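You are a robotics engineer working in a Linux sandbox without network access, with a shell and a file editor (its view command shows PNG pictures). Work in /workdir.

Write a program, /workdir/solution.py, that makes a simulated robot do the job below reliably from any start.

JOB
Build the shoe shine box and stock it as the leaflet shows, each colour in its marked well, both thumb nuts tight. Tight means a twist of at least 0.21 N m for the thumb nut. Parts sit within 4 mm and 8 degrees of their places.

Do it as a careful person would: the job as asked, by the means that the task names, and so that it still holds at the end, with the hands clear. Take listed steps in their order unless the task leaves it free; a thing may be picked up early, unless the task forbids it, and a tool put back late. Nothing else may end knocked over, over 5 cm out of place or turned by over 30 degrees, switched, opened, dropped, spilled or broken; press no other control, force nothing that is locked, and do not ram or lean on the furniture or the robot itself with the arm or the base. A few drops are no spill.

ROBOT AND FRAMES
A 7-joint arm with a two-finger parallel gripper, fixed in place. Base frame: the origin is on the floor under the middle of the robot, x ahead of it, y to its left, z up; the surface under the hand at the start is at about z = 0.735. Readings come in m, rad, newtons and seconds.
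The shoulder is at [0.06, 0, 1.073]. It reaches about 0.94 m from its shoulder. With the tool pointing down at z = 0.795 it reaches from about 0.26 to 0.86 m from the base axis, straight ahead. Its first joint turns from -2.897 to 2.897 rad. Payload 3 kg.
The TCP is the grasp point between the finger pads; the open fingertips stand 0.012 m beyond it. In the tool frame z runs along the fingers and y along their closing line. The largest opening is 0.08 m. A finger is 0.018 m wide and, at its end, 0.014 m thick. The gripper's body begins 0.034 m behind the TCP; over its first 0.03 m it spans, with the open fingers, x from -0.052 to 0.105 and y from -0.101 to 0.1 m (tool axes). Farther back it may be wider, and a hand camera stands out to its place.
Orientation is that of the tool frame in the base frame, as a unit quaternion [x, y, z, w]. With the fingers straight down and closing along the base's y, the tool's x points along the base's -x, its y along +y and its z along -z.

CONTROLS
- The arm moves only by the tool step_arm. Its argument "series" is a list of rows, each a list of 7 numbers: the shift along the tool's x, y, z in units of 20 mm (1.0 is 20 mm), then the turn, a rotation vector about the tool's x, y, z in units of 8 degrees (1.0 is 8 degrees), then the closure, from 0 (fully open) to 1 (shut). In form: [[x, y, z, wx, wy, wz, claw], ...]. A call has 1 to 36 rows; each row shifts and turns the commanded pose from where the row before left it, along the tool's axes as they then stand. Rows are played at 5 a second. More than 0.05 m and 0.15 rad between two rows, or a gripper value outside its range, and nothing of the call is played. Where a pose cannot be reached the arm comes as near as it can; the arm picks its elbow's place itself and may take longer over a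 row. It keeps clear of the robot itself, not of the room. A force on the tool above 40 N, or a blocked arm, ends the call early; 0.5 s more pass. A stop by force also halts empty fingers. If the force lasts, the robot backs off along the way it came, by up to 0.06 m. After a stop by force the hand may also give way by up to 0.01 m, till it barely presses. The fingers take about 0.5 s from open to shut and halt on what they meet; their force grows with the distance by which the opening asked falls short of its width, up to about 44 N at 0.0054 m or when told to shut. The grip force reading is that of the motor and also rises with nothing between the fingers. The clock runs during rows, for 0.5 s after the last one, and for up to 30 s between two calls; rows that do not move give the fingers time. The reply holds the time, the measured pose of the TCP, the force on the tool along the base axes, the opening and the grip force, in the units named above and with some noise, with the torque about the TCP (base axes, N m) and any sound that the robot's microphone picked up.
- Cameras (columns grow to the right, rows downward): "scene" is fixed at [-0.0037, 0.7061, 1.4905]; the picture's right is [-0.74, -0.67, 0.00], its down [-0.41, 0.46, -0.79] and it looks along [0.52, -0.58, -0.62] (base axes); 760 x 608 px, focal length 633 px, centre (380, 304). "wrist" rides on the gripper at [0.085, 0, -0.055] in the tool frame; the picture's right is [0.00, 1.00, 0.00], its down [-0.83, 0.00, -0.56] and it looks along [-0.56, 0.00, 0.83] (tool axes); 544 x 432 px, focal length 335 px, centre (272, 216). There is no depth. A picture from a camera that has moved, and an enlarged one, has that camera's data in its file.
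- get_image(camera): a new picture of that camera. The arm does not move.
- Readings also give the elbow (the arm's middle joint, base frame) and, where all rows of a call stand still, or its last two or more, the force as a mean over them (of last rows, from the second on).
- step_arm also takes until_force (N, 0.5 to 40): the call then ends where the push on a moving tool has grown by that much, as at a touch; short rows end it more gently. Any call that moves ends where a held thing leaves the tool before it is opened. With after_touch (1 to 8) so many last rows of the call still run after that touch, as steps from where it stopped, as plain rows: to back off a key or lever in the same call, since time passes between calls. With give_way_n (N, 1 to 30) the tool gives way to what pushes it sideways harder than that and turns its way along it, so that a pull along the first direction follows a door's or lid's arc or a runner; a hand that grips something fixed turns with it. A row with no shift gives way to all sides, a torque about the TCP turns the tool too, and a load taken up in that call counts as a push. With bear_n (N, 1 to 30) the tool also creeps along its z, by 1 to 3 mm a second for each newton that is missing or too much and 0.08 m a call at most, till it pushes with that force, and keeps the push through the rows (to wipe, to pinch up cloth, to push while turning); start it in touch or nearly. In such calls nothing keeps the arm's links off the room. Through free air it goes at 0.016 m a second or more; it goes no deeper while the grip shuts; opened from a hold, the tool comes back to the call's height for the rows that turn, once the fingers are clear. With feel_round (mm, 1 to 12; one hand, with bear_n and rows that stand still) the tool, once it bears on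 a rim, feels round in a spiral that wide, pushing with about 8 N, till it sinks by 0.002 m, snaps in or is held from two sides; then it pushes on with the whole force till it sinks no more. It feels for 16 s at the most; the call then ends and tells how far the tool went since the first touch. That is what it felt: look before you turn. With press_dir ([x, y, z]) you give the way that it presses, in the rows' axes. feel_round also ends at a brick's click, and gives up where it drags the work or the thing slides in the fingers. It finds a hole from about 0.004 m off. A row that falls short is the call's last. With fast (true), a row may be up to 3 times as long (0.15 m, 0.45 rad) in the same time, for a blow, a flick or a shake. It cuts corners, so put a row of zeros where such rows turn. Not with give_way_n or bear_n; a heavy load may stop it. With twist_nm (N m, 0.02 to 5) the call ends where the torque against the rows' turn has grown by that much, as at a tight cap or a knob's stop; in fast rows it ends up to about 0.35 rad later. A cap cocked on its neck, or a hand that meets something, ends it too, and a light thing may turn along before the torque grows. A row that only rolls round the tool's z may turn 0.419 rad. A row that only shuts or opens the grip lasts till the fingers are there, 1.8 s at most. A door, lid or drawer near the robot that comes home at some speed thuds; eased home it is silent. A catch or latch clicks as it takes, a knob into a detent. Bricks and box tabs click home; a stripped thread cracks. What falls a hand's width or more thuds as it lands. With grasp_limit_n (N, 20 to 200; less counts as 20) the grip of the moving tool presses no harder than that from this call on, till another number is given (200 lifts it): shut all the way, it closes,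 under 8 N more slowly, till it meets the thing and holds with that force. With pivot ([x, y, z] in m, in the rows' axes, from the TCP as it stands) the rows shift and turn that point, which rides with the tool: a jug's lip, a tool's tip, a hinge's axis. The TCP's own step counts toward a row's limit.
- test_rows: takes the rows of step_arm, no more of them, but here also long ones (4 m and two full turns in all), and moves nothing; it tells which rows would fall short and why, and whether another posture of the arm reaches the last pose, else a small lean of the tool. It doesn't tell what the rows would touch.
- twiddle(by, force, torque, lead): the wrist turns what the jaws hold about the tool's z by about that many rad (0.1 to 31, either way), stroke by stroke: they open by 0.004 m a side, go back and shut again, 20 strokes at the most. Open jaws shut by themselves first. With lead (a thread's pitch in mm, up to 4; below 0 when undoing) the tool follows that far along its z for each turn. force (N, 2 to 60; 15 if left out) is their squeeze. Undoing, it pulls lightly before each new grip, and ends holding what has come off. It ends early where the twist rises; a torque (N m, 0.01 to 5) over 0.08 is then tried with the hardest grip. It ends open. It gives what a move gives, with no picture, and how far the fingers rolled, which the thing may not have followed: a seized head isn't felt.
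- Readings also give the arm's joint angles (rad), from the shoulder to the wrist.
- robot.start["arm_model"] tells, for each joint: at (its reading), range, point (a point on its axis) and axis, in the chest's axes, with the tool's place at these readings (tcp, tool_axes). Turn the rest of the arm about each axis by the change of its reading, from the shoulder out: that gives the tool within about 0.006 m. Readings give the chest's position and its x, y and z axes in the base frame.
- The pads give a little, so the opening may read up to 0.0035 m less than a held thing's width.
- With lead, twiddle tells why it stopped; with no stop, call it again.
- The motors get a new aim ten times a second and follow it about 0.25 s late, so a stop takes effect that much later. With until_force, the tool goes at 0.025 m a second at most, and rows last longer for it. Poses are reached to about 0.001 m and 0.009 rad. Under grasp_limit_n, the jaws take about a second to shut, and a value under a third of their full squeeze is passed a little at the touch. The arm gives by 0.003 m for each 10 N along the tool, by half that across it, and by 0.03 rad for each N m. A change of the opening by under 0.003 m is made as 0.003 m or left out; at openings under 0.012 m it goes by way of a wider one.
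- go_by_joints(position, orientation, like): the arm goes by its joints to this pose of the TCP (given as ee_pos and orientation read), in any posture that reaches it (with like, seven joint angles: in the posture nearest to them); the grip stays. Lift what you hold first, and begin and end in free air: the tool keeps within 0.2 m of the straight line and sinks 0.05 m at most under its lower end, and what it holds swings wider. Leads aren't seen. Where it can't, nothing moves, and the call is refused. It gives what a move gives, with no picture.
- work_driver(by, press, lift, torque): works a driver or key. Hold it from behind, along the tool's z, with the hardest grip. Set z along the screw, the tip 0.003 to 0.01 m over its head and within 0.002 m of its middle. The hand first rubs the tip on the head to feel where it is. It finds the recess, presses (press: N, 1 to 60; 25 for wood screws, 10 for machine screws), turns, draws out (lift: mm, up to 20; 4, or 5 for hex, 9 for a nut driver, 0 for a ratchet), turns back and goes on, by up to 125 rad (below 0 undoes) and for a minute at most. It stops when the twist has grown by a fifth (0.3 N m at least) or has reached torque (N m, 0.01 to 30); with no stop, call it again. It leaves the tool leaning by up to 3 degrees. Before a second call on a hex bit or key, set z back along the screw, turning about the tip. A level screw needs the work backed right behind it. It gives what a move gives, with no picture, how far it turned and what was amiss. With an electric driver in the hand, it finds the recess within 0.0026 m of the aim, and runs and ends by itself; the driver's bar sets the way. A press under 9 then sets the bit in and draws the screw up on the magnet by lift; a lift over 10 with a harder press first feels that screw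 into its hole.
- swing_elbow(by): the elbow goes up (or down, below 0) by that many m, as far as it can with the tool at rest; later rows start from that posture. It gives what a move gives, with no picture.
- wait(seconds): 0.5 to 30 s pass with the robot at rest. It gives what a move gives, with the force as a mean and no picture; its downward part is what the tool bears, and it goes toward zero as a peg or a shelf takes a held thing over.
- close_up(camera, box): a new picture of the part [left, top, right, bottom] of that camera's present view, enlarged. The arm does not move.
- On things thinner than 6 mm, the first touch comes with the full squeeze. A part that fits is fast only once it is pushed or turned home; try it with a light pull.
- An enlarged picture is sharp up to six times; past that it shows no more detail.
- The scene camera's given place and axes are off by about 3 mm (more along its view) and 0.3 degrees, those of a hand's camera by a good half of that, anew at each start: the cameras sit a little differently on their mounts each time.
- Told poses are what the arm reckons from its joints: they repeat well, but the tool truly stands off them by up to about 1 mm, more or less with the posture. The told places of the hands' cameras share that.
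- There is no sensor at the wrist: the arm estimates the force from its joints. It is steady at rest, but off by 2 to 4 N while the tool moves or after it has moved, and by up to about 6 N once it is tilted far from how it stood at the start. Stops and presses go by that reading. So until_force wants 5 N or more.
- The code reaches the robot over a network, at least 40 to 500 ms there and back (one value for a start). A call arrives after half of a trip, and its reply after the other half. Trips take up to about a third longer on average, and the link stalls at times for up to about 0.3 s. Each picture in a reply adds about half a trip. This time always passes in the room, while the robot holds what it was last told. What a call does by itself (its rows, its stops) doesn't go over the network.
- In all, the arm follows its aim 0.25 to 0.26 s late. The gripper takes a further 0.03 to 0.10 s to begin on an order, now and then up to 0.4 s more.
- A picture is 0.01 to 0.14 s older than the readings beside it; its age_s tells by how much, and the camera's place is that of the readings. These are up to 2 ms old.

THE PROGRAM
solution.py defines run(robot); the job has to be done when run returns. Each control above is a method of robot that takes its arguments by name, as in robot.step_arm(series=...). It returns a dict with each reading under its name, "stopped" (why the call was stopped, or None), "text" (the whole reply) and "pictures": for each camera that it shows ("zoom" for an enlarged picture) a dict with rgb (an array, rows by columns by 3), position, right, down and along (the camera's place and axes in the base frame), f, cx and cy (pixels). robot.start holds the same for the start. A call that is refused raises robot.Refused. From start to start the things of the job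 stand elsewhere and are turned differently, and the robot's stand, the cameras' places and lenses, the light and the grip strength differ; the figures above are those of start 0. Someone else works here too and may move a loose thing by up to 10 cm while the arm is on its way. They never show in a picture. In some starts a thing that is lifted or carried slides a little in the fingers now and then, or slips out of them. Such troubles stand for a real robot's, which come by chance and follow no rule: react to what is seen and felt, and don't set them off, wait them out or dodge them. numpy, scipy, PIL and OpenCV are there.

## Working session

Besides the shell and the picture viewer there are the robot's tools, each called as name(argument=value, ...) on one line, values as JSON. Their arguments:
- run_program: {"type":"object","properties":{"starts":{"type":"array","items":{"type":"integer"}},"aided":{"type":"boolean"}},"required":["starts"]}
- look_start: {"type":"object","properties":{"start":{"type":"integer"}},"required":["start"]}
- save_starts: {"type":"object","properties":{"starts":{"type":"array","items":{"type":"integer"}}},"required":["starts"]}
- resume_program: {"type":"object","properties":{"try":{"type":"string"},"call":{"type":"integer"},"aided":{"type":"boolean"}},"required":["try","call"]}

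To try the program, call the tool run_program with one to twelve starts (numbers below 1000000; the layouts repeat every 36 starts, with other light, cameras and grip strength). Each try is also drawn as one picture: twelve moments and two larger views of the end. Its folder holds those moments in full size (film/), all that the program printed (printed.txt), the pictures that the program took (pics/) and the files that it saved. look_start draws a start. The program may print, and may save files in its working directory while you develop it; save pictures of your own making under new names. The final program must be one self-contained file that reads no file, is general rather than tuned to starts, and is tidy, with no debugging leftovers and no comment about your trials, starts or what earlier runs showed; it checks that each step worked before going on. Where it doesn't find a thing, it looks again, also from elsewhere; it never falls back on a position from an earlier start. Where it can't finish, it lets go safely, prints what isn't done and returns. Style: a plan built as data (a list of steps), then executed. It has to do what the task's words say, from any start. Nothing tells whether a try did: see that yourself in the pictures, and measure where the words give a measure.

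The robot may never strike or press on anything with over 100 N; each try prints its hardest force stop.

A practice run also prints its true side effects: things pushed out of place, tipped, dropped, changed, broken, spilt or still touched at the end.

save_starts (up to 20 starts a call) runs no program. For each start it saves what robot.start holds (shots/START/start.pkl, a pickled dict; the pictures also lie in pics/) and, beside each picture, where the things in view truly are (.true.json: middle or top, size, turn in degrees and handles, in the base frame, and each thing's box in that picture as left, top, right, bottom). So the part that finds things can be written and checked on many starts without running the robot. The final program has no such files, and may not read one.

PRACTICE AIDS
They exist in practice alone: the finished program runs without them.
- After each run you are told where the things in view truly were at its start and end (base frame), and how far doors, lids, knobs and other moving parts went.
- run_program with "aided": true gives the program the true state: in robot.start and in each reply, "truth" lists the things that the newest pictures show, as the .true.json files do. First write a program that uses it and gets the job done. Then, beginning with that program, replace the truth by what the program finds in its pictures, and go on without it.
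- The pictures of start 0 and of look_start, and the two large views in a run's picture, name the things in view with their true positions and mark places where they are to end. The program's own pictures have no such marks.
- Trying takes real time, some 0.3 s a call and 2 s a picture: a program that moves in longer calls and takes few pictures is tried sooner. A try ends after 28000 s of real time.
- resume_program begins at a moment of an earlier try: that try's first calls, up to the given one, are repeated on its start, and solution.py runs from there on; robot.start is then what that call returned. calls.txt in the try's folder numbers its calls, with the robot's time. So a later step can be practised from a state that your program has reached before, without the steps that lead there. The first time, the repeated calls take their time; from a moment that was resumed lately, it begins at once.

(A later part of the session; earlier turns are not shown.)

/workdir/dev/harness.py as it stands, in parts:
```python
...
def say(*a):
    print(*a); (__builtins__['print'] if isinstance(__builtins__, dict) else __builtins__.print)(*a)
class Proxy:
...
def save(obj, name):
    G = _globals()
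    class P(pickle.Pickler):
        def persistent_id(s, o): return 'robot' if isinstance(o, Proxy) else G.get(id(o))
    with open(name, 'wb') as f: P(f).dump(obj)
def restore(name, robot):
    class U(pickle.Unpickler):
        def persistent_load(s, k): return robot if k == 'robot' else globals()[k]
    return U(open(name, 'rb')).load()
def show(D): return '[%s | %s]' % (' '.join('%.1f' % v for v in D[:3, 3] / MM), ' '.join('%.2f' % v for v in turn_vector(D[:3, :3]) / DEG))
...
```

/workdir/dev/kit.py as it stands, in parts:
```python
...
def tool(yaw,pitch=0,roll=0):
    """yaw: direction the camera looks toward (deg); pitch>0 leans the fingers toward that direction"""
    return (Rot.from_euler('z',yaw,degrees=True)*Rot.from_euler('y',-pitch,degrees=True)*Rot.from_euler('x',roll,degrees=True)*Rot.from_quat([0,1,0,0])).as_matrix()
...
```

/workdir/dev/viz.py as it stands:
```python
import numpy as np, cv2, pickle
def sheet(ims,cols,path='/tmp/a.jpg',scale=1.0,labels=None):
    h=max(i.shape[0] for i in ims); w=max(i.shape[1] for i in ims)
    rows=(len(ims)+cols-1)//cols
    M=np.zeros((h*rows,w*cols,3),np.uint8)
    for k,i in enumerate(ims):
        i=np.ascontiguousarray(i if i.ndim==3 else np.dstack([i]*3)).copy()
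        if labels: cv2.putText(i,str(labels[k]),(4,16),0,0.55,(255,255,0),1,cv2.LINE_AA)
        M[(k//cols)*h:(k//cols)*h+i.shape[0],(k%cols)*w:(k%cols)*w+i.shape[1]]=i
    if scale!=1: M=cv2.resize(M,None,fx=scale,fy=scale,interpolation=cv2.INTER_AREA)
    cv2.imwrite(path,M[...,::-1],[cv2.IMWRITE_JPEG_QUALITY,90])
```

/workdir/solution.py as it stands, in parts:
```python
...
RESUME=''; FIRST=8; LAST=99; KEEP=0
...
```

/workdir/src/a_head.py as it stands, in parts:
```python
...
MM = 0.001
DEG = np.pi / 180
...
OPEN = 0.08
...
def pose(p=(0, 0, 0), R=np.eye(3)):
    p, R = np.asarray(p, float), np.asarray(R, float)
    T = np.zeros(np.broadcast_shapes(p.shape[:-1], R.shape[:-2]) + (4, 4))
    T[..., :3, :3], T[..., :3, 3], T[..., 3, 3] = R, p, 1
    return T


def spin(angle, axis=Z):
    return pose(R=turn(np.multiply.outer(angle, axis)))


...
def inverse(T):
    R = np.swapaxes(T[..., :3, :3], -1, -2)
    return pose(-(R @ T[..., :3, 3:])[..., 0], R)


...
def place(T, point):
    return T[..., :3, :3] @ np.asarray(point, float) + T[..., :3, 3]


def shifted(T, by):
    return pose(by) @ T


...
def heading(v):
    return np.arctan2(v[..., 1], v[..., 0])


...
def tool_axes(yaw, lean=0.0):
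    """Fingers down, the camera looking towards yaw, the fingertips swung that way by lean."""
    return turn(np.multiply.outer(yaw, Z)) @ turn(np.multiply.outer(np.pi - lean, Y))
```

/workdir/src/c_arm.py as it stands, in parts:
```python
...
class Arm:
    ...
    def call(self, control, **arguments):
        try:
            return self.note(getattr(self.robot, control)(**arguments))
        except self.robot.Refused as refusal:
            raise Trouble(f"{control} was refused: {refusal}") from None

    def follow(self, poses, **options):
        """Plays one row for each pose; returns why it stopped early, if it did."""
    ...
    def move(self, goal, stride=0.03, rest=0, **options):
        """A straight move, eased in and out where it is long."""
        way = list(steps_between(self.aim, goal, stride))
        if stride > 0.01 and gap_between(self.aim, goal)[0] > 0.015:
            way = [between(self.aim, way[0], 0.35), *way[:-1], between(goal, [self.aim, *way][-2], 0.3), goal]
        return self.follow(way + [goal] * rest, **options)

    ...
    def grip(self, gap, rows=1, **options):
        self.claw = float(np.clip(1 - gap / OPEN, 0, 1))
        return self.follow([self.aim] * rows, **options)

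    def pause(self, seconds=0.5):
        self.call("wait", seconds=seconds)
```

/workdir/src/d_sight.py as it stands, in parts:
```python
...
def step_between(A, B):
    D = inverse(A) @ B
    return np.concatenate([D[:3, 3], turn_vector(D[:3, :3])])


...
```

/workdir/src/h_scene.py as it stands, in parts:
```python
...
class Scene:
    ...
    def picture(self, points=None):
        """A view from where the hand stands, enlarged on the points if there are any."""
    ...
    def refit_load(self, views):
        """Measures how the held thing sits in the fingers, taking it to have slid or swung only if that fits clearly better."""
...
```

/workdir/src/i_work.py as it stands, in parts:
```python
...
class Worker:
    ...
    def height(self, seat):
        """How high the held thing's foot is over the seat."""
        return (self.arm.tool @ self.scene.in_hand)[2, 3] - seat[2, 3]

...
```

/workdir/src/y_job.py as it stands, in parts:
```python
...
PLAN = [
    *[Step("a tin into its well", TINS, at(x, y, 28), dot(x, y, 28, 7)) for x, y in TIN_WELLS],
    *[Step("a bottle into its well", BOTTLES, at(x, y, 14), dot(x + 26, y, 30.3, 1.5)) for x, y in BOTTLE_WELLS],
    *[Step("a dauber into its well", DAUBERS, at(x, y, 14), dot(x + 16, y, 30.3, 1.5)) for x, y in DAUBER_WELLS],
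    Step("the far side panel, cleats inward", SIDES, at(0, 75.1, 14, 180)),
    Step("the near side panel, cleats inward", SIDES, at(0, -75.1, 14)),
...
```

```bash
cd /workdir && cat dev/build.sh dev/harness.py dev/see.py dev/lib.py dev/tfind.py dev/both.sh; ls runs/021_start0 | head -30; cat start0/pics/000_scene.json | head -50
```

```text
# usage: [RESUME=state] [FIRST=n] [LAST=n] [KEEP=1] [EXTRA=file] sh dev/build.sh
cd /workdir
( cat src/[a-y]_*.py; echo "RESUME='$RESUME'; FIRST=${FIRST:-0}; LAST=${LAST:-99}; KEEP=${KEEP:-0}"; cat dev/harness.py; [ -n "$EXTRA" ] && cat $EXTRA ) > solution.py
python -m py_compile solution.py

import pickle, io, time, traceback
np.set_printoptions(precision=2, suppress=True, linewidth=170)
_log = None
def print(*a, **k):
    global _log
    if _log is None: _log = open('log.txt', 'w', buffering=1)
    __builtins__['print'](*a, **k, file=_log) if isinstance(__builtins__, dict) else __builtins__.print(*a, **k, file=_log)
def say(*a):
    print(*a); (__builtins__['print'] if isinstance(__builtins__, dict) else __builtins__.print)(*a)
class Proxy:
    def __init__(s, robot, n): s.r, s.n, s.Refused, s.start, s.truth = robot, n, robot.Refused, robot.start, {}
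    def __getattr__(s, name):
        def f(**k):
            s.n += 1
            r = getattr(s.r, name)(**k)
            s.last = r
            if r.get('stopped') or name in ('twiddle',) or 'feel_round' in k: print('   #%d %s: %s' % (s.n, name, r['text'].split('time_s')[0].strip()[:(330 if name == 'twiddle' or 'feel_round' in k else 70)] or r['stopped']), r['ft_force'], r['moment'])
            return r
        return f
for _i, _s in enumerate(PLAN): globals()['STEP%d' % _i] = _s
del _s
def _globals(): return {id(v): k for k, v in globals().items() if isinstance(v, (type, Shape, Kind, Step)) and (not isinstance(v, type) or v.__module__ == __name__)}
def save(obj, name):
    G = _globals()
    class P(pickle.Pickler):
        def persistent_id(s, o): return 'robot' if isinstance(o, Proxy) else G.get(id(o))
    with open(name, 'wb') as f: P(f).dump(obj)
def restore(name, robot):
    class U(pickle.Unpickler):
        def persistent_load(s, k): return robot if k == 'robot' else globals()[k]
    return U(open(name, 'rb')).load()
def show(D): return '[%s | %s]' % (' '.join('%.1f' % v for v in D[:3, 3] / MM), ' '.join('%.2f' % v for v in turn_vector(D[:3, :3]) / DEG))
def wrap(cls, name, after):
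    old = getattr(cls, name)
    def new(self, *a, **k):
        before = (self.fixtures.get(BASE), self.in_hand) if cls is Scene else None
        r = old(self, *a, **k); after(self, before, r, *a, **k); return r
    setattr(cls, name, new)
def overlay(scene, view, items, tag):
    im = view.rgb.copy()
    for shape, T, bl in items:
        p = carry(T, shape.edges(place(inverse(T), view.eye))[0]); p = p[view.shows(p, bl)]
        for u in view.project(p): cv2.circle(im, (int(u[0] * 16), int(u[1] * 16)), 10, (0, 255, 0), -1, cv2.LINE_AA, 4)
    cv2.imwrite('v%04d_%s.jpg' % (view.n, tag), im[..., ::-1], [cv2.IMWRITE_JPEG_QUALITY, 88])
def _pic(s, b, v, *a): 
    v.n = s.arm.robot.n
    if KEEP: save((v, s.fixtures, s.things, s.held, s.in_hand), 'p%04d.pkl' % v.n)
wrap(Scene, 'picture', _pic)
def _refit(s, b, f, thing, views, *a, **k):
    print('   #%d refit %s q%.2f n%d %s tilt %.0f' % (s.arm.robot.n, thing, f.quality, f.count, show(inverse(thing.pose) @ f.pose), angle_between(f.pose[:3, 2], Z) / DEG))
    for v in views: overlay(s, v, [(thing.kind.shape, f.pose, s.blockers(thing))], 'r')
wrap(Scene, 'refit', _refit)
wrap(Scene, 'refit_base', lambda s, b, f, *a: print('   #%d base q%.2f n%d %s' % (s.arm.robot.n, f.quality, f.count, show(inverse(b[0]) @ f.pose))))
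def _load(s, b, f, views, *a):
    print('   #%d load q%.2f n%d %s' % (s.arm.robot.n, f.quality, f.count, show(inverse(b[1]) @ s.in_hand)))
    overlay(s, views[0], [(s.held.kind.shape, f.pose, []), (BASE, s.base, s.blockers(BASE))], 'l')
wrap(Scene, 'refit_load', _load)
wrap(Worker, 'settle', lambda s, b, r, goal, *a: print('   #%d settled %s aim %s' % (s.arm.robot.n, show(inverse(goal) @ s.arm.tool), show(inverse(goal) @ s.arm.aim))))
wrap(Worker, 'stir', lambda s, b, r, d: print('   #%d stirred %s force %s' % (s.arm.robot.n, show(inverse(s.scene.base) @ s.arm.tool @ s.scene.in_hand), s.arm.force)))
_take = Worker.take
def take(s, thing, move, *a):
    print('   #%d take cost %.1f gap %.0f hold %s tool z %s' % (s.arm.robot.n, move.cost, move.gap / MM, show(move.hold @ spin(np.pi, Y)), move.tool[:3, 2]))
    _take(s, thing, move, *a); print('   #%d gap %.1f' % (s.arm.robot.n, s.arm.gap / MM))
Worker.take = take
_release = Worker.release
def release(s, *a):
    print('   #%d release at %s force %s' % (s.arm.robot.n, show(inverse(s.scene.base) @ s.arm.tool @ s.scene.in_hand), s.arm.force)); _release(s, *a)
Worker.release = release
def run(robot):
    robot = Proxy(robot, 0)
    if RESUME:
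        first, robot.n, worker = restore(RESUME, robot); scene = worker.scene
    else:
        scene = Scene(Arm(robot), [Thing(k, p) for k, ps in STOCK.items() for p in ps]); worker = Worker(scene); first = 0
        scene.explore(PLAN)
        print('explored: cpu %.0f' % time.process_time(), 'fixtures', len(scene.fixtures), 'missing', [str(t) for t in scene.things if t.pose is None], 'mount', show(inverse(scene.told_lens) @ scene.lens))
        print(list(scene.marks.values()))
    for i, step in enumerate(PLAN):
        if i < first or i < FIRST: continue
        if i >= LAST: break
        save((i, robot.n, worker), 'state%d.pkl' % i)
        print('STEP %d %s %s call %d cpu %.0f' % (i, scene.marks.get(step, ''), step.kind.name, robot.n, time.process_time()))
        try: worker.fit_in(step)
        except Trouble as e:
            say('TROUBLE', i, e, 'call', robot.n); save((i, robot.n, worker), 'trouble.pkl'); return
        except SystemExit:
            print('exit', robot.n); save((i, robot.n, worker), 'exit.pkl'); return
import sys,glob; sys.path.insert(0,'/workdir/dev')
from viz import *
# see.py RUN n1 n2 ... [cols=3] [scale=1]
a=sys.argv[1:]; o=dict(x.split('=') for x in a if '=' in x); a=[x for x in a if '=' not in x]
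ims=[];lb=[];run=None
for x in a:
    if '_' in x: run=glob.glob('/workdir/runs/'+x.replace('_','_start'))[0]; continue
    f=sorted(glob.glob(f'{run}/v{int(x):04d}_*.jpg'))
    if f: ims.append(cv2.imread(f[-1])[...,::-1]); lb.append(x)
    else: print('no',x)
sheet(ims,int(o.get('cols',3)),scale=float(o.get('scale',1)),labels=lb)
import sys,pickle,glob,time,os
sys.path.insert(0,'/workdir/dev')
from viz import *
for _f in sorted(glob.glob('/workdir/src/[a-y]_*.py')): exec(compile(open(_f).read(),_f,'exec'))
np.set_printoptions(precision=3,suppress=True,linewidth=170)
def logs():
    return {int(f.split('start')[1].split('/')[0]):f for f in sorted(glob.glob('/workdir/runs/01[0-3]*/log.pkl'))}
def load(k):
    L=pickle.load(open(logs()[k],'rb')); V=[]
    for p in L:
        v=View(p,p['T'],p['gap'],inverse(p['T'])@camera_pose(p)); v.tag=p['tag']; V.append(v)
    truth=[]
    for p in L:
        for t in p['truth'] or []:
            if not any(t['name']==u['name'] and np.allclose(t['centre'],u['centre'],atol=.004) for u in truth): truth.append(t)
    return V,truth
def draw(view,things,blockers=(),scale=1):
    im=cv2.resize(view.rgb,None,fx=scale,fy=scale,interpolation=cv2.INTER_CUBIC)
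    for shape,T in things:
        p=carry(T,shape.edges(place(inverse(T),view.eye))[0]); p=p[view.shows(p,blockers)]
        for u in (view.project(p)+.5)*scale-.5: cv2.circle(im,(int(u[0]*16),int(u[1]*16)),12,(0,255,0),-1,cv2.LINE_AA,4)
    return im
def ortho_img(view,T,xs,ys,z=0):
    P=np.stack(np.broadcast_arrays(xs[None,:],ys[:,None],z),-1)
    px=view.project(carry(T,P.reshape(-1,3)).reshape(P.shape))
    return sample(view.rgb,px)*view.frames(px)[...,None].astype(np.uint8)
def calibrated(k):
    V,truth=load(k)
    b=[t for t in truth if t['name']=='shine box base'][0]
    B=flat(*b['centre'][:2],b['yaw']*DEG)
    C=[v for v in V if v.tag[-1]!='z']
    f,m=calibrate(B,C,[])
    for v in V:
        if v not in C: v.pose=v.pose@m
    return V,truth,f,m
def crop(v,c,things=(),r=0.055,n=200):
    u=v.project(c); h=r*v.f/np.linalg.norm(c-v.eye); s=n/(2*h)
    im=cv2.warpAffine(v.rgb,np.array([[s,0,n/2-s*u[0]],[0,s,n/2-s*u[1]]]),(n,n),flags=cv2.INTER_CUBIC)
    for S,T in things:
        p=carry(T,S.edges(place(inverse(T),v.eye))[0])
        for w in (v.project(p)-u)*s+n/2: cv2.circle(im,(int(w[0]*16),int(w[1]*16)),8,(0,255,0),-1,cv2.LINE_AA,4)
    return im
for _i, _s in enumerate(PLAN): globals()['STEP%d' % _i] = _s
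def state(path):
    class U(pickle.Unpickler):
        def persistent_load(s,k): return None if k=='robot' else globals()[k]
    return U(open(path,'rb')).load()
def show(D): return '[%s | %s]' % (' '.join('%.1f' % v for v in D[:3, 3] / MM), ' '.join('%.2f' % v for v in turn_vector(D[:3, :3]) / DEG))
import sys; sys.path.insert(0,'/workdir/dev')
from lib import *
LB=pickle.load(open('/workdir/dev/labels.pkl','rb'))
NM={'tin':'polish tin'}
def main():
  for k in [int(a) for a in sys.argv[1:]] or logs():
    V,truth=load(k); B,m,res=LB[k]
    for v in V: v.pose=v.pose@m
    t0=time.time(); print('==',k,end=' ')
    S=Survey([v for v in V if v.tag=='sweep' or v.tag=='stock'])
    Ts,sc=S.by_paint(Look(LEAFLET_FOOT,turn(np.outer(heading(B[:3,0])+np.linspace(-.6,.6,9),Z)),(0,0,1),0),'white',S._plane(.05)[10::15,10::15].reshape(-1,3),5)
    fs=[fit(LEAFLET,T,S.views,[8,8,0,0,0,3],reaches=(8,5,3)) for T in Ts]; fs.sort(key=lambda f:-f.quality); D=inverse(B)@fs[0].pose
    print('leaflet',D[:2,3],round(heading(D[:3,0])/DEG),sc.round(2),[round(float(f.quality),2) for f in fs],round(time.time()-t0,1))
    for tag,W in (('stock',[Thing(K,c) for K in(TINS,DAUBERS) for c in('black','brown','cream')]+[Thing(BOTTLES,'blue'),Thing(BOTTLES,'white'),Thing(NUTS,'yellow'),Thing(NUTS,'yellow')]),('rack',[Thing(SIDES,'red'),Thing(SIDES,'red'),Thing(DIVIDERS,'yellow'),Thing(ENDS,'green'),Thing(ENDS,'green')])):
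        S=Survey([v for v in V if v.tag==tag]); F=identify(S,W,[(BASE,B),(LEAFLET,fs[0].pose)])
        for t in W:
            name='thumb nut' if t.kind is NUTS else f"{t.paint} {NM.get(t.kind.name,t.kind.name)}"
            if t.pose is None: print(name,'MISSING',[round(float(f.merit),2) for f in F if (f.kind,f.paint)==(t.kind,t.paint)],end=' | '); continue
            c=place(t.pose,t.kind.shape.middle)
            d=min((np.linalg.norm(u['centre']-c)*1000,abs(u['tilt']-angle_between(Z,t.pose[:3,2])/DEG)) for u in truth if u['name']==name)
            nx=max([f.merit for f in F if (f.kind,f.paint)==(t.kind,t.paint) and all(u.pose is None or np.linalg.norm(place(f.pose,f.kind.shape.middle)-place(u.pose,u.kind.shape.middle))>.04 for u in W)],default=0)
            print(f"{t.paint[:3]}{t.kind.name[:3]} {t.merit*100:.0f}/{nx*100:.0f}({d[0]:.0f},{d[1]:.0f})",end=' ')
            if t.kind is SIDES: print('c%+.0f'%(inverse(B)@t.pose)[0,1],end=' ')
    print(round(time.time()-t0,1))
main()
export OMP_NUM_THREADS=1 OPENBLAS_NUM_THREADS=1; python $1 1 13 25 29 33 > /tmp/o1 2>&1 & python $1 7 10 11 12 > /tmp/o2 2>&1; wait; cat /tmp/o1 /tmp/o2
calls.txt
exit.pkl
film
film.png
log.txt
pics
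printed.txt
solution.py
state10.pkl
state11.pkl
state12.pkl
state13.pkl
state14.pkl
state8.pkl
state9.pkl
v0050_r.jpg
v0053_r.jpg
v0057_r.jpg
v0059_r.jpg
v0065_l.jpg
v0070_l.jpg
v0072_l.jpg
v0081_r.jpg
v0084_r.jpg
v0087_r.jpg
v0091_r.jpg
v0093_r.jpg
v0099_l.jpg
v0102_l.jpg
v0104_l.jpg
{"position": [-0.0037, 0.7061, 1.4905], "right": [-0.7448, -0.6673, 0.0], "down": [-0.4132, 0.4612, -0.7852], "along": [0.5239, -0.5848, -0.6193], "f": 633.4, "cx": 380.0, "cy": 304.0, "age_s": 0.097}
```

```bash
cd /workdir && cat runs/021_start0/log.txt | cut -c1-170; tail -8 runs/021_start3/log.txt; tail -8 runs/021_start5/log.txt
```

```text
explored: cpu 38 fixtures 4 missing [] mount [1.0 -2.0 -1.3 | -0.03 -0.09 -0.16]
['cream', 'brown', 'black', 'white', 'blue', 'brown', 'cream', 'black']
STEP 8  side panel call 47 cpu 38
   #53 refit red side panel q0.78 n458 [0.2 0.0 -0.0 | -0.10 -0.07 0.04] tilt 0
   #53 refit red side panel q0.78 n458 [-0.0 -0.1 -0.0 | -0.16 0.04 0.00] tilt 0
   #53 take cost 0.6 gap 22 hold [24.0 0.0 39.0 | 0.00 -0.00 0.00] tool z [-0.  0. -1.]
   #57 refit red side panel q0.83 n111 [0.6 -0.9 -1.6 | -0.51 -0.43 0.02] tilt 1
   #57 refit red side panel q0.78 n580 [-0.1 0.0 0.2 | 0.35 -0.08 -0.03] tilt 0
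   #59 refit red side panel q0.78 n101 [1.2 -0.3 -1.3 | -0.44 -0.19 0.03] tilt 0
   #59 refit red side panel q0.77 n677 [0.0 -0.1 -0.1 | -0.11 -0.01 0.01] tilt 0
   #63 gap 7.6
   #65 load q0.79 n58 [1.1 0.2 -0.9 | -0.00 -0.68 -0.07]
   #70 base q0.85 n399 [0.0 -0.2 -0.2 | 0.02 0.09 -0.04]
   #70 load q0.78 n58 [0.0 -0.0 0.0 | 0.00 0.00 -0.05]
   #72 base q0.84 n362 [0.1 -0.1 0.1 | 0.09 0.01 -0.00]
   #72 load q0.76 n58 [-0.0 -0.0 0.0 | 0.00 0.00 -0.05]
   #73 settled [-0.5 0.1 0.2 | 0.07 -0.17 0.04] aim [0.0 0.0 0.0 | 0.00 0.00 0.00]
   #74 stirred [-0.6 75.5 64.9 | 0.23 -0.11 179.93] force [-1.   1.5  2.4]
   #76 release at [0.3 74.8 13.6 | 0.58 -0.28 179.79] force [1.3 0.5 4.2]
   #81 base q0.82 n560 [-0.4 0.1 -0.6 | -0.04 0.08 -0.03]
   #81 refit red side panel q0.89 n112 [0.4 -1.2 -1.5 | -1.12 -0.02 0.25] tilt 2
STEP 9  side panel call 81 cpu 40
   #87 refit red side panel q0.77 n429 [-0.1 0.2 0.3 | 0.49 -0.08 -0.06] tilt 0
   #87 refit red side panel q0.76 n429 [-0.1 -0.2 -0.0 | -0.27 0.16 0.00] tilt 0
   #87 take cost 0.7 gap 22 hold [-24.0 0.0 39.0 | 0.00 -0.00 0.00] tool z [-0.  0. -1.]
   #91 refit red side panel q0.82 n142 [1.8 -0.1 -2.9 | -0.11 -0.60 0.05] tilt 1
   #91 refit red side panel q0.78 n576 [0.0 0.1 -0.1 | 0.19 -0.12 0.03] tilt 0
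   #93 refit red side panel q0.76 n105 [1.8 -0.1 -1.0 | -0.33 -0.78 0.06] tilt 1
   #93 refit red side panel q0.77 n674 [0.1 -0.0 -0.1 | -0.11 -0.04 -0.02] tilt 0
   #97 gap 7.6
   #99 load q0.85 n34 [0.0 0.2 -0.0 | -0.00 -0.00 -0.03]
   #102 base q0.88 n388 [0.3 0.3 0.7 | -0.02 -0.04 0.08]
   #102 load q0.85 n34 [0.0 -0.0 -0.0 | 0.00 -0.00 -0.01]
   #104 base q0.87 n323 [0.1 -0.3 0.0 | -0.07 -0.10 0.01]
   #104 load q0.84 n34 [0.0 -0.0 0.0 | 0.00 -0.00 -0.03]
   #106 settled [-0.3 0.1 -0.2 | 0.06 0.15 0.02] aim [0.2 -0.1 -0.2 | -0.00 -0.06 -0.04]
   #107 stirred [-0.2 -75.4 64.3 | -0.00 0.15 -0.13] force [ 3.1 -0.3  1.3]
   #109 release at [-0.1 -75.0 14.3 | 0.07 -0.04 -0.00] force [-0.5  0.8  4.5]
   #114 base q0.85 n566 [-0.1 -0.1 -0.0 | -0.03 0.01 0.01]
   #114 refit red side panel q0.87 n133 [0.5 -1.0 -1.3 | -0.63 -0.27 0.04] tilt 1
STEP 10  divider call 114 cpu 42
   #120 refit yellow divider q0.81 n218 [0.0 0.3 -0.5 | 0.38 -0.07 -0.07] tilt 0
   #120 refit yellow divider q0.80 n218 [-0.1 -0.2 -0.1 | -0.29 0.11 -0.00] tilt 0
   #120 take cost 0.2 gap 22 hold [-0.0 0.0 43.0 | 0.00 -0.00 0.00] tool z [-0.  0. -1.]
   #124 refit yellow divider q0.87 n65 [-0.2 -0.2 -0.3 | -0.10 0.10 0.01] tilt 0
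   #124 refit yellow divider q0.83 n285 [-0.0 0.2 0.1 | 0.30 -0.05 0.00] tilt 0
   #126 refit yellow divider q0.83 n63 [0.4 0.2 -0.3 | 0.17 -0.22 0.09] tilt 1
   #126 refit yellow divider q0.83 n348 [0.1 0.0 -0.0 | -0.01 -0.01 0.03] tilt 0
   #130 gap 7.4
   #132 load q0.74 n38 [0.0 0.3 0.0 | 0.00 0.00 -0.01]
   #135 base q0.85 n575 [0.0 0.4 -0.1 | 0.03 -0.08 -0.04]
   #135 load q0.81 n38 [0.0 -0.0 0.0 | 0.00 0.00 -0.02]
   #137 base q0.85 n456 [0.2 -0.2 0.0 | -0.01 -0.01 -0.00]
   #137 load q0.85 n38 [0.0 0.0 0.0 | -0.00 0.00 -0.02]
   #138 settled [0.5 -0.0 -0.1 | 0.06 -0.21 0.05] aim [0.0 0.0 0.0 | 0.00 0.00 0.00]
   #139 stirred [0.2 0.3 62.1 | 0.07 -0.17 90.14] force [-0.2  0.1  2.6]
   #141 release at [0.2 0.5 13.4 | 0.04 -0.11 90.19] force [ 1.3 -0.6  4.9]
   #146 base q0.83 n644 [-0.2 0.0 -0.1 | 0.04 -0.01 -0.03]
   #146 refit yellow divider q0.93 n59 [0.2 -0.2 0.1 | 0.04 -0.10 0.04] tilt 0
STEP 11  end panel call 146 cpu 43
   #152 refit green end panel q0.71 n242 [-0.1 -0.2 0.1 | 0.06 0.24 -0.24] tilt 0
   #152 refit green end panel q0.71 n242 [0.0 -0.2 -0.1 | -0.15 -0.05 0.00] tilt 0
   #152 take cost 1.1 gap 22 hold [24.5 0.0 113.0 | 0.00 10.00 0.00] tool z [ 0.17  0.   -0.98]
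   #156 refit green end panel q0.72 n60 [-0.7 -0.1 -0.4 | -0.15 0.64 0.06] tilt 1
   #156 refit green end panel q0.71 n301 [-0.1 -0.2 0.1 | -0.17 0.18 -0.02] tilt 0
   #158 refit green end panel q0.72 n60 [-0.6 0.2 -1.3 | -0.08 0.57 0.04] tilt 1
   #158 refit green end panel q0.70 n361 [-0.1 -0.0 0.1 | -0.06 0.06 -0.05] tilt 0
   #162 gap 7.6
   #164 load q0.78 n54 [-0.9 0.2 -1.0 | 0.00 0.42 -0.05]
   #167 base q0.88 n377 [0.3 -0.1 0.4 | 0.01 0.03 0.02]
   #167 load q0.80 n54 [0.0 0.0 0.0 | 0.00 0.00 0.00]
   #169 base q0.87 n195 [-0.3 0.2 -0.4 | 0.03 -0.01 -0.01]
   #169 load q0.80 n54 [0.0 0.0 0.0 | 0.00 0.00 -0.03]
   #177 settled [-0.3 0.4 0.3 | 0.01 0.05 0.02] aim [0.2 -0.1 -0.0 | -0.02 -0.04 -0.04]
   #178 stirred [145.0 0.3 64.7 | -0.09 0.08 89.90] force [0.8 1.6 0.6]
   #180 release at [145.0 0.3 13.8 | -0.18 0.15 89.96] force [1.3 1.1 4.3]
   #185 base q0.82 n286 [-0.2 -0.1 0.1 | 0.04 0.02 -0.02]
   #185 refit green end panel q0.76 n60 [-0.5 0.7 0.4 | 0.14 -0.22 0.06] tilt 0
STEP 12  end panel call 185 cpu 45
   #191 refit green end panel q0.77 n204 [-0.0 -0.3 0.2 | -0.19 0.01 0.07] tilt 0
   #191 refit green end panel q0.74 n204 [0.1 0.6 0.0 | 0.35 -0.10 -0.00] tilt 0
   #191 take cost 1.0 gap 22 hold [24.5 0.0 113.0 | 0.00 10.00 0.00] tool z [-0.17 -0.   -0.98]
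   #195 refit green end panel q0.72 n60 [-0.2 0.2 -0.1 | 0.20 0.13 -0.14] tilt 0
   #195 refit green end panel q0.77 n264 [0.1 0.5 0.0 | 0.35 -0.08 -0.00] tilt 0
   #197 refit green end panel q0.76 n60 [-0.1 -0.4 -0.3 | -0.26 0.12 -0.18] tilt 0
   #197 refit green end panel q0.77 n324 [-0.0 -0.0 -0.1 | -0.03 0.03 -0.02] tilt 0
   #201 gap 7.6
   #203 load q0.82 n54 [0.0 0.3 -0.0 | -0.00 0.00 -0.04]
   #206 base q0.86 n374 [0.3 -0.2 0.1 | -0.01 0.03 0.07]
   #206 load q0.82 n54 [0.0 0.0 -0.0 | 0.00 -0.00 -0.02]
   #208 base q0.87 n228 [0.0 -0.0 0.3 | -0.01 0.03 -0.00]
   #208 load q0.75 n54 [0.0 -0.0 -0.0 | -0.00 -0.00 -0.00]
   #218 settled [0.5 0.2 -0.2 | 0.11 -0.04 -0.01] aim [0.4 -0.1 -0.1 | -0.03 -0.00 0.06]
   #219 stirred [-144.6 -0.1 64.2 | -0.13 -0.12 89.89] force [-0.6  0.2  1.8]
   #221 release at [-144.4 -0.4 13.8 | -0.11 -0.10 90.00] force [ 0.5 -1.   2.8]
   #226 base q0.86 n332 [-0.1 0.2 -0.2 | 0.03 -0.07 -0.06]
   #226 refit green end panel q0.76 n60 [0.2 1.2 -0.4 | 0.32 0.15 -0.07] tilt 0
STEP 13  foot rest call 226 cpu 47
   #232 refit wooden foot rest q0.77 n864 [0.2 -0.1 0.4 | -0.19 0.06 0.06] tilt 0
   #232 refit wooden foot rest q0.77 n863 [-0.0 0.0 -0.0 | 0.19 -0.06 -0.00] tilt 0
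   #232 take cost 2.9 gap 61 hold [-0.0 0.0 12.0 | 0.00 -0.00 0.00] tool z [-0.  0. -1.]
   #236 refit wooden foot rest q0.74 n316 [-0.6 0.1 0.7 | -0.00 0.35 -0.06] tilt 0
   #236 refit wooden foot rest q0.76 n1181 [-0.1 0.0 -0.1 | -0.16 0.07 -0.01] tilt 0
   #238 refit wooden foot rest q0.74 n276 [-0.1 -0.4 -0.3 | -0.02 -0.02 -0.05] tilt 0
   #238 refit wooden foot rest q0.74 n1446 [-0.0 -0.2 -0.1 | -0.55 -0.01 -0.00] tilt 1
   #242 gap 53.6
   #244 load q0.69 n166 [0.7 0.3 -0.7 | -0.00 -0.07 -0.23]
   #247 base q0.00 n0 [0.0 0.0 0.0 | 0.00 0.00 0.00]
   #247 load q0.71 n166 [-0.0 -0.0 -0.0 | -0.00 0.00 -0.08]
   #249 base q0.00 n0 [0.0 0.0 0.0 | 0.00 0.00 0.00]
   #249 load q0.72 n165 [-0.0 -0.0 -0.0 | 0.00 -0.00 -0.02]
   #262 settled [-0.2 0.3 -0.3 | 0.08 0.04 -0.33] aim [-0.2 0.0 0.4 | -0.02 0.06 0.09]
   #263 stirred [-0.1 0.3 163.4 | -0.19 0.01 0.33] force [ 0.1 -0.5 -0.9]
   #265 release at [0.4 0.1 139.3 | -0.31 0.00 0.18] force [ 0.7 -0.7  0.9]
   #270 base q0.77 n114 [-0.1 -0.2 -0.0 | -0.04 0.03 0.07]
   #270 refit wooden foot rest q0.73 n285 [-0.4 -0.2 -0.3 | 0.08 0.12 0.03] tilt 0
STEP 14  thumb nut call 270 cpu 49
   #276 refit yellow thumb nut q0.76 n175 [0.6 -0.8 -0.4 | -2.33 -2.41 0.43] tilt 0
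   #276 refit yellow thumb nut q0.76 n175 [0.0 -0.0 -0.0 | -0.07 -0.13 -0.00] tilt 0
   #276 take cost 0.5 gap 44 hold [-0.0 0.0 17.5 | 0.00 -0.00 0.00] tool z [-0. -0. -1.]
   #280 refit yellow thumb nut q0.72 n87 [-0.1 -0.1 0.1 | -0.61 -0.08 0.00] tilt 1
   #280 refit yellow thumb nut q0.75 n262 [-0.0 -0.0 -0.0 | -0.07 -0.05 0.00] tilt 0
   #282 refit yellow thumb nut q0.72 n87 [-0.1 0.2 0.3 | 0.02 0.14 -0.00] tilt 0
   #282 refit yellow thumb nut q0.74 n349 [-0.0 0.1 0.2 | -0.01 0.03 0.00] tilt 0
   #286 gap 28.8
   #288 load q0.81 n62 [0.4 0.2 0.0 | -0.05 0.04 -0.00]
   #291 base q0.83 n202 [0.3 0.2 -0.1 | 0.03 -0.05 -0.04]
   #291 load q0.83 n62 [-0.0 -0.0 0.0 | -0.04 0.05 -0.00]
   #293 base q0.82 n194 [0.1 0.2 -0.0 | 0.05 -0.04 0.02]
   #293 load q0.84 n62 [0.0 0.0 0.0 | -0.02 -0.03 -0.00]
exit 294
   #265 stirred [0.4 0.6 164.7 | 0.01 -0.04 0.04] force [ 1.5 -0.4 -3.2]
   #267 release at [-0.1 -0.1 138.9 | -0.21 0.04 0.15] force [0.7 0.6 0.4]
   #272 base q0.66 n140 [-0.6 -0.1 0.3 | -0.02 0.01 0.03]
   #272 refit wooden foot rest q0.64 n285 [0.1 -0.0 -0.1 | -0.15 -0.15 -0.16] tilt 0
STEP 14  thumb nut call 272 cpu 49
   #278 refit yellow thumb nut q0.71 n175 [1.1 -1.0 0.2 | -3.49 -3.93 0.52] tilt 0
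   #278 refit yellow thumb nut q0.71 n175 [-0.0 -0.1 -0.0 | -0.47 0.17 -0.00] tilt 0
TROUBLE 14 there is no way to take the yellow thumb nut call 278
   #257 stirred [0.1 0.5 163.7 | 0.12 0.02 -0.17] force [-0.1 -1.4 -2.5]
   #259 release at [-0.7 -0.0 139.3 | 0.12 0.03 -0.04] force [ 0.  -1.2 -0.6]
   #264 base q0.81 n151 [-0.1 -0.1 0.2 | -0.00 -0.01 0.03]
   #264 refit wooden foot rest q0.74 n236 [0.8 -0.1 -0.5 | -0.43 -0.40 0.09] tilt 0
STEP 14  thumb nut call 264 cpu 48
   #270 refit yellow thumb nut q0.83 n175 [0.1 -0.2 -0.5 | -0.88 -0.02 -0.10] tilt 0
   #270 refit yellow thumb nut q0.83 n175 [-0.1 -0.0 -0.0 | -0.00 0.26 -0.00] tilt 0
TROUBLE 14 there is no way to take the yellow thumb nut call 270
```

View /workdir/runs/021_start0/film.png

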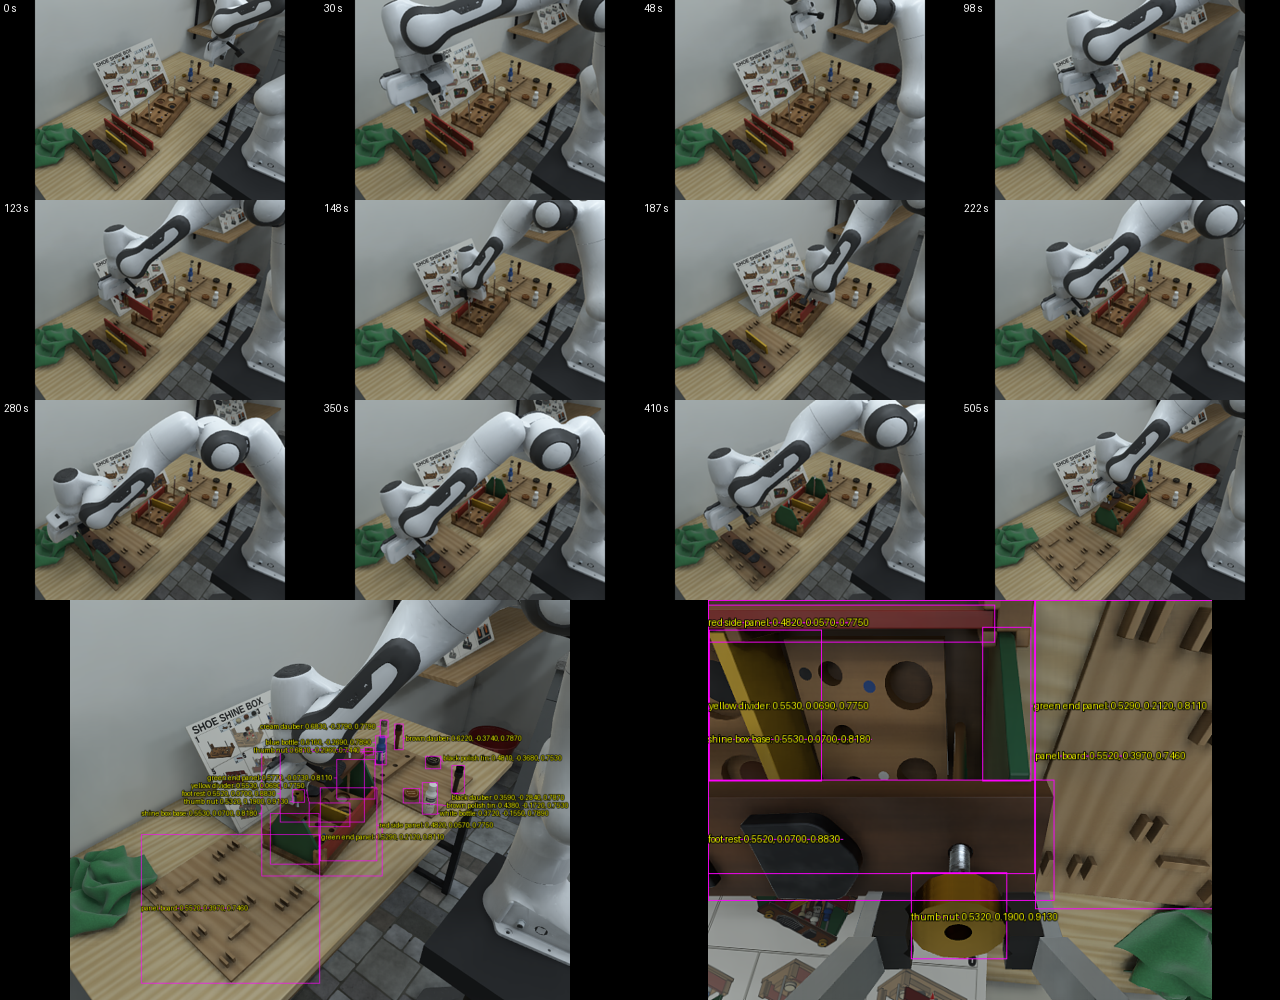

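```bash
cd /workdir && cat > dev/x1.py <<'EOF'

def run(robot):
    robot = Proxy(robot, 0)
    first, robot.n, w = restore(RESUME, robot); scene, arm = w.scene, w.arm
    seat = PLAN[14].seat(scene)
    def rep(tag): say(tag, 'h %.2f' % (w.height(seat) / MM), show(inverse(seat) @ arm.tool @ scene.in_hand), 'F', arm.force, 'M', arm.reply['moment'], 'gap %.1f' % (arm.gap / MM), 'q6 %.2f' % arm.q[6], 't %.0f' % arm.reply['time_s'])
    rep('start')
    s = arm.move(shifted(arm.aim, -0.012 * Z), stride=MM, rest=1, until_force=6); rep('down %s' % bool(s))
    arm.pause(); rep('wait')
    scene.refit_load([scene.picture()])
    for k in range(4):
        arm.call('twiddle', by=12.0, force=15, torque=0.3, lead=1.25); say(arm.reply['text'][:500]); rep('tw')
        arm.aim = arm.tool
        scene.refit_load([scene.picture()]); rep('  seen')
    save((14, robot.n, w), 'exit.pkl')
EOF
RESUME=/workdir/runs/021_start0/exit.pkl EXTRA=dev/x1.py sh dev/build.sh; tail -3 runs/021_start0/calls.txt
```

```text
292 502.7 s step_arm
293 502.9 s get_image
294 504.6 s step_arm
```

resume_program(try="021_start0", call=294)

```text
start 0: the program ran to its end; ended at 682 s after 11 calls; force stops 0; side effects: none; picture: runs/022_start0/film.png
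truly, at the start (base frame, m): shine box base middle [0.553, 0.07, 0.818], turned -81.0 degrees; green end panel middle [0.473, 0.499, 0.805], turned 0.0 degrees; red side panel middle [0.553, 0.342, 0.769], turned 0.0 degrees; green end panel middle [0.631, 0.5, 0.805], turned 0.0 degrees; red side panel middle [0.553, 0.297, 0.769], turned 0.0 degrees; yellow divider middle [0.552, 0.382, 0.769], turned 0.0 degrees; foot rest middle [0.552, 0.442, 0.762], turned 0.0 degrees; black polish tin middle [0.481, -0.368, 0.753], turned 7.0 degrees; black dauber middle [0.359, -0.284, 0.787], turned 125.0 degrees; brown polish tin middle [0.438, -0.172, 0.753], turned -136.0 degrees; brown dauber middle [0.622, -0.374, 0.787], turned -113.0 degrees; cream polish tin middle [0.588, -0.143, 0.753], turned -94.0 degrees; cream dauber middle [0.683, -0.379, 0.779], turned 68.0 degrees; blue bottle middle [0.616, -0.269, 0.789], turned -69.0 degrees; white bottle middle [0.372, -0.155, 0.789], turned -127.0 degrees; thumb nut middle [0.681, -0.296, 0.744], turned 151.0 degrees
truly, at the end (base frame, m): shine box base middle [0.552, 0.07, 0.818], turned -80.0 degrees; green end panel middle [0.527, 0.212, 0.811], turned 10.0 degrees; red side panel middle [0.481, 0.057, 0.775], turned -80.0 degrees; green end panel middle [0.576, -0.073, 0.811], turned -170.0 degrees; yellow divider middle [0.553, 0.069, 0.775], turned 10.0 degrees; foot rest middle [0.552, 0.07, 0.883], turned -80.0 degrees; black polish tin middle [0.481, -0.368, 0.753], turned 7.0 degrees; black dauber middle [0.359, -0.284, 0.787], turned 125.0 degrees; brown polish tin middle [0.438, -0.172, 0.753], turned -136.0 degrees; brown dauber middle [0.622, -0.374, 0.787], turned -113.0 degrees; cream dauber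 middle [0.683, -0.379, 0.779], turned 68.0 degrees; blue bottle middle [0.616, -0.269, 0.789], turned -69.0 degrees; white bottle middle [0.372, -0.155, 0.789], turned -127.0 degrees; thumb nut middle [0.681, -0.296, 0.744], turned 151.0 degrees; thumb nut middle [0.532, 0.19, 0.894], turned 88.0 degrees; panel board middle [0.552, 0.397, 0.746], turned -90.0 degrees
 [0.22, 0.136, 0.162, 2.372, -0.047, 0.623, -0.309]
elbow: [0.178, 0.04, 1.375]
chest position: [-0.0, -0.0001, 1.073]
chest axes: [[1.0, 0.0, 0.0], [0.0, 1.0, 0.0], [0.0, 0.0, 1.0]]
fingers rolled: 12.008
strokes: 6
tw h 5.55 [-0.0 -0.1 5.6 | 0.26 -0.90 122.37] F [ 0.66 -1.    1.31] M [0.3, 0.07, -0.04] gap 45.5 q6 -0.31 t 562
  seen h 5.53 [0.4 -0.9 5.5 | 0.04 -0.60 122.26] F [ 0.66 -1.    1.31] M [0.3, 0.07, -0.04] gap 45.5 q6 -0.31 t 562
time_s: 613.5
ee_pos: [0.5316, 0.1899, 0.9067]
orientation: [-0.598, 0.801, -0.007, 0.012]
ft_force: [1.0, 2.3, 2.6]
mean force: [0.91, 2.16, 2.58]
moment: [-0.18, 0.1, -0.18]
finger_gap: 0.0444
grip_force: 0.0
joint angles: [0.134, 0.14, 0.246, 2.384, -0.075, 0.599, -0.843]
elbow: [0.179, 0.0359, 1.3749]
chest position: [-0.0, -0.0001, 1.073]
chest axes: [[1.0, 0.0, 0.0], [0.0, 1.0, 0.0], [0.0, 0.0, 1.0]]
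fingers rolled: 12.008
strokes: 6
tw h 3.23 [0.7 -1.2 3.2 | -0.03 -1.69 154.02] F [0.91 2.16 2.58] M [-0.18, 0.1, -0.18] gap 44.4 q6 -0.84 t 614
  seen h 3.22 [0.3 -0.9 3.2 | 0.03 -1.36 154.08] F [0.91 2.16 2.58] M [-0.18, 0.1, -0.18] gap 44.4 q6 -0.84 t 614
time_s: 656.6
ee_pos: [0.5314, 0.1897, 0.905]
orientation: [0.604, 0.797, 0.013, 0.01]
ft_force: [-0.4, -0.2, 0.1]
mean force: [-0.38, -0.23, 0.08]
moment: [0.1, 0.0, -0.04]
finger_gap: 0.0426
grip_force: 0.0
joint angles: [0.344, 0.136, 0.04, 2.391, -0.016, 0.583, 1.693]
elbow: [0.176, 0.0451, 1.3751]
chest position: [-0.0, -0.0001, 1.073]
chest axes: [[1.0, 0.0, 0.0], [0.0, 1.0, 0.0], [0.0, 0.0, 1.0]]
fingers rolled: 12.008
strokes: 5
tw h 1.54 [0.4 -0.7 1.5 | 1.89 0.40 6.37] F [-0.38 -0.23  0.08] M [0.1, 0.0, -0.04] gap 42.6 q6 1.69 t 657
  seen h 1.52 [-0.8 -0.8 1.5 | 1.42 0.50 6.28] F [-0.38 -0.23  0.08] M [0.1, 0.0, -0.04] gap 42.6 q6 1.69 t 657
time_s: 681.6
ee_pos: [0.5318, 0.1899, 0.9049]
orientation: [-0.166, 0.986, -0.001, 0.017]
ft_force: [0.6, -0.4, 0.5]
mean force: [0.66, -0.4, 0.57]
moment: [0.18, 0.06, 0.07]
finger_gap: 0.0426
grip_force: 0.1
joint angles: [0.206, 0.14, 0.175, 2.389, -0.061, 0.583, 0.096]
elbow: [0.179, 0.04, 1.375]
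chest position: [-0.0, -0.0001, 1.073]
chest axes: [[1.0, 0.0, 0.0], [0.0, 1.0, 0.0], [0.0, 0.0, 1.0]]
fingers rolled: 2.182
strokes: 3
stopped: the twist at the wrist rose to the torque asked for
tw h 1.37 [0.3 -1.7 1.4 | 0.78 -1.53 99.63] F [ 0.66 -0.4   0.57] M [0.18, 0.06, 0.07] gap 42.6 q6 0.10 t 682
  seen h 0.63 [0.4 -1.5 0.6 | -0.56 -0.08 99.69] F [ 0.66 -0.4   0.57] M [0.18, 0.06, 0.07] gap 42.6 q6 0.10 t 682
```

```bash
cd /workdir && cat runs/022_start0/printed.txt | grep -v '^ee_pos\|^orient\|^chest\|^elbow\|^joint' | head -40; ls runs/022_start0; python dev/see.py 022_0 297 299 301 303 305 cols=3
```

```text
start h 18.75 [0.2 -0.1 18.7 | 0.08 -0.25 89.93] F [ 1.9 -0.1  4.2] M [0.29, 0.28, 0.04] gap 28.8 q6 0.22 t 505
down True h 7.75 [0.0 -0.2 7.7 | -0.07 -0.12 89.94] F [-0.6  0.   4.4] M [0.21, 0.0, 0.08] gap 28.8 q6 0.22 t 508
wait h 7.75 [0.0 -0.2 7.7 | -0.07 -0.12 89.94] F [-0.73  0.2   4.5 ] M [0.22, -0.02, 0.1] gap 28.8 q6 0.22 t 509
time_s: 562.0
ft_force: [1.1, -0.8, 1.3]
mean force: [0.66, -1.0, 1.31]
moment: [0.3, 0.07, -0.04]
finger_gap: 0.0455
grip_force: 0.0
fingers rolled: 12.008
strokes: 6
tw h 5.55 [-0.0 -0.1 5.6 | 0.26 -0.90 122.37] F [ 0.66 -1.    1.31] M [0.3, 0.07, -0.04] gap 45.5 q6 -0.31 t 562
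  seen h 5.53 [0.4 -0.9 5.5 | 0.04 -0.60 122.26] F [ 0.66 -1.    1.31] M [0.3, 0.07, -0.04] gap 45.5 q6 -0.31 t 562
time_s: 613.5
ft_force: [1.0, 2.3, 2.6]
mean force: [0.91, 2.16, 2.58]
moment: [-0.18, 0.1, -0.18]
finger_gap: 0.0444
grip_force: 0.0
fingers rolled: 12.008
strokes: 6
tw h 3.23 [0.7 -1.2 3.2 | -0.03 -1.69 154.02] F [0.91 2.16 2.58] M [-0.18, 0.1, -0.18] gap 44.4 q6 -0.84 t 614
  seen h 3.22 [0.3 -0.9 3.2 | 0.03 -1.36 154.08] F [0.91 2.16 2.58] M [-0.18, 0.1, -0.18] gap 44.4 q6 -0.84 t 614
time_s: 656.6
ft_force: [-0.4, -0.2, 0.1]
mean force: [-0.38, -0.23, 0.08]
moment: [0.1, 0.0, -0.04]
finger_gap: 0.0426
grip_force: 0.0
fingers rolled: 12.008
strokes: 5
tw h 1.54 [0.4 -0.7 1.5 | 1.89 0.40 6.37] F [-0.38 -0.23  0.08] M [0.1, 0.0, -0.04] gap 42.6 q6 1.69 t 657
  seen h 1.52 [-0.8 -0.8 1.5 | 1.42 0.50 6.28] F [-0.38 -0.23  0.08] M [0.1, 0.0, -0.04] gap 42.6 q6 1.69 t 657
time_s: 681.6
ft_force: [0.6, -0.4, 0.5]
mean force: [0.66, -0.4, 0.57]
moment: [0.18, 0.06, 0.07]
finger_gap: 0.0426
grip_force: 0.1
fingers rolled: 2.182
calls.txt
exit.pkl
film
film.png
log.txt
pics
printed.txt
solution.py
v0297_l.jpg
v0299_l.jpg
v0301_l.jpg
v0303_l.jpg
v0305_l.jpg
```

View /tmp/a.jpg

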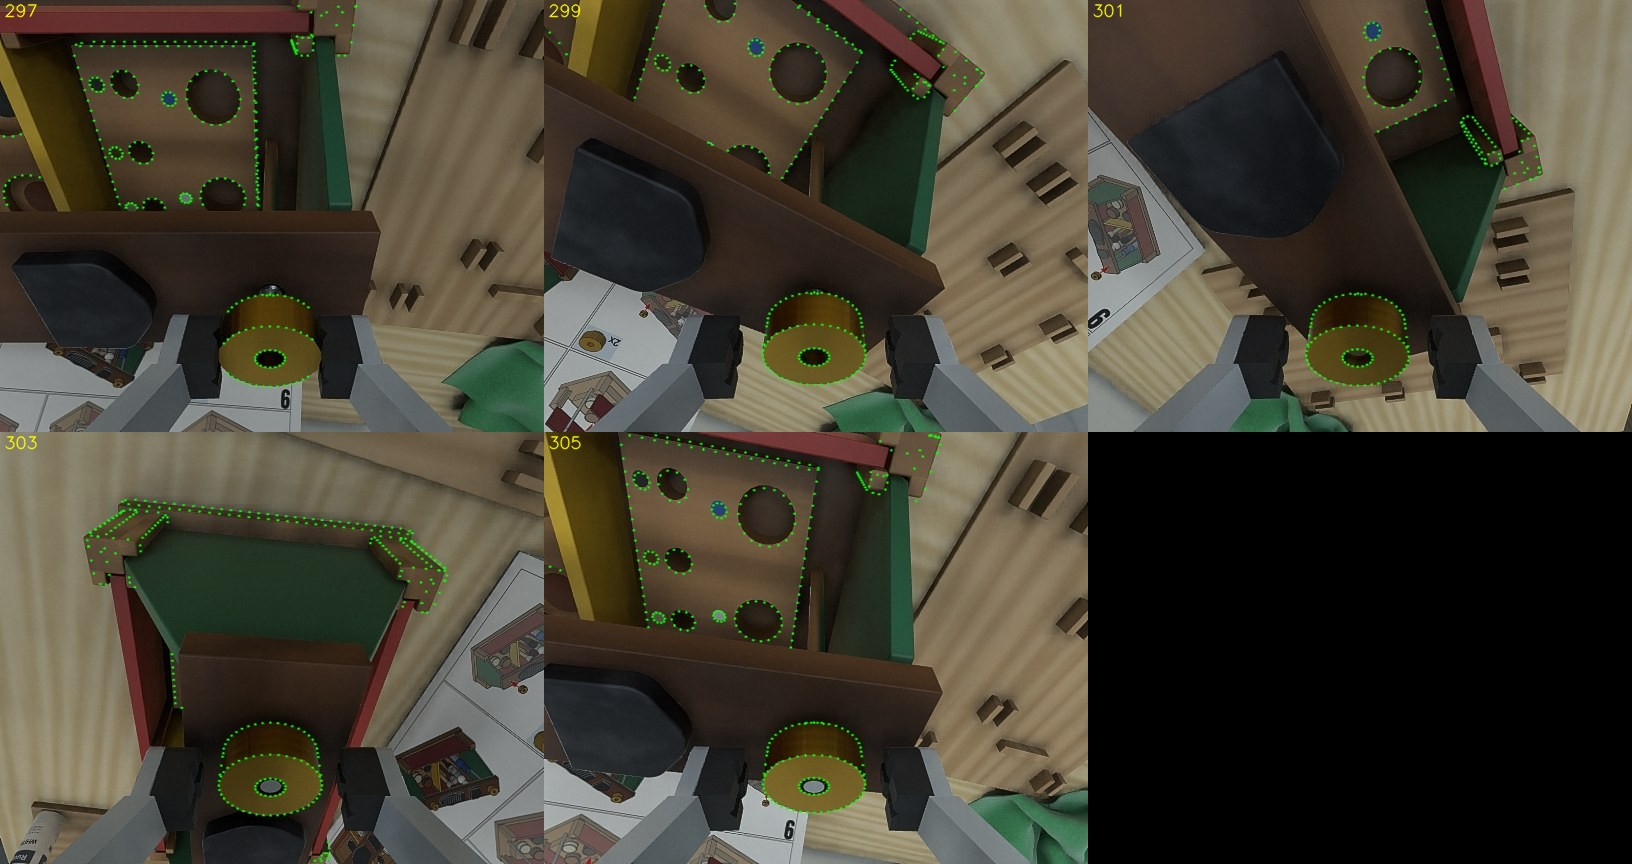

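```bash
cd /workdir && tail -3 runs/022_start0/calls.txt; cat > dev/x2.py <<'EOF'

def run(robot):
    robot = Proxy(robot, 0)
    first, robot.n, w = restore(RESUME, robot); scene, arm = w.scene, w.arm
    seat = PLAN[14].seat(scene)
    arm.claw = 1 - 0.0426 / OPEN
    T = pose(place(seat, 0.0175 * Z), tool_axes(heading(arm.tool[:3, 1]) - np.pi / 2))
    arm.move(T, stride=0.004, rest=2)
    arm.grip(0, rows=4)
    R0 = arm.tool
    def rep(tag): say(tag, 'ang %.1f' % (step_between(R0, arm.tool)[5] / DEG), 'F', arm.force, 'M', arm.reply['moment'], 'gap %.1f' % (arm.gap / MM), 'g', arm.reply['grip_force'], [l for l in arm.reply['text'].split('\n') if 'sound' in l or 'hear' in l or 'stopped' in l])
    rep('grip')
    for k in range(5):
        arm.follow([arm.aim @ spin(-0.02)] * 3); rep('undo')
    for k in range(30):
        arm.follow([arm.aim @ spin(0.02 if k < 15 else 0.06)] * 3); rep('do')
EOF
RESUME=/workdir/runs/022_start0/exit.pkl EXTRA=dev/x2.py sh dev/build.sh
```

```text
303 656.8 s get_image
304 681.6 s twiddle
305 681.8 s get_image
```

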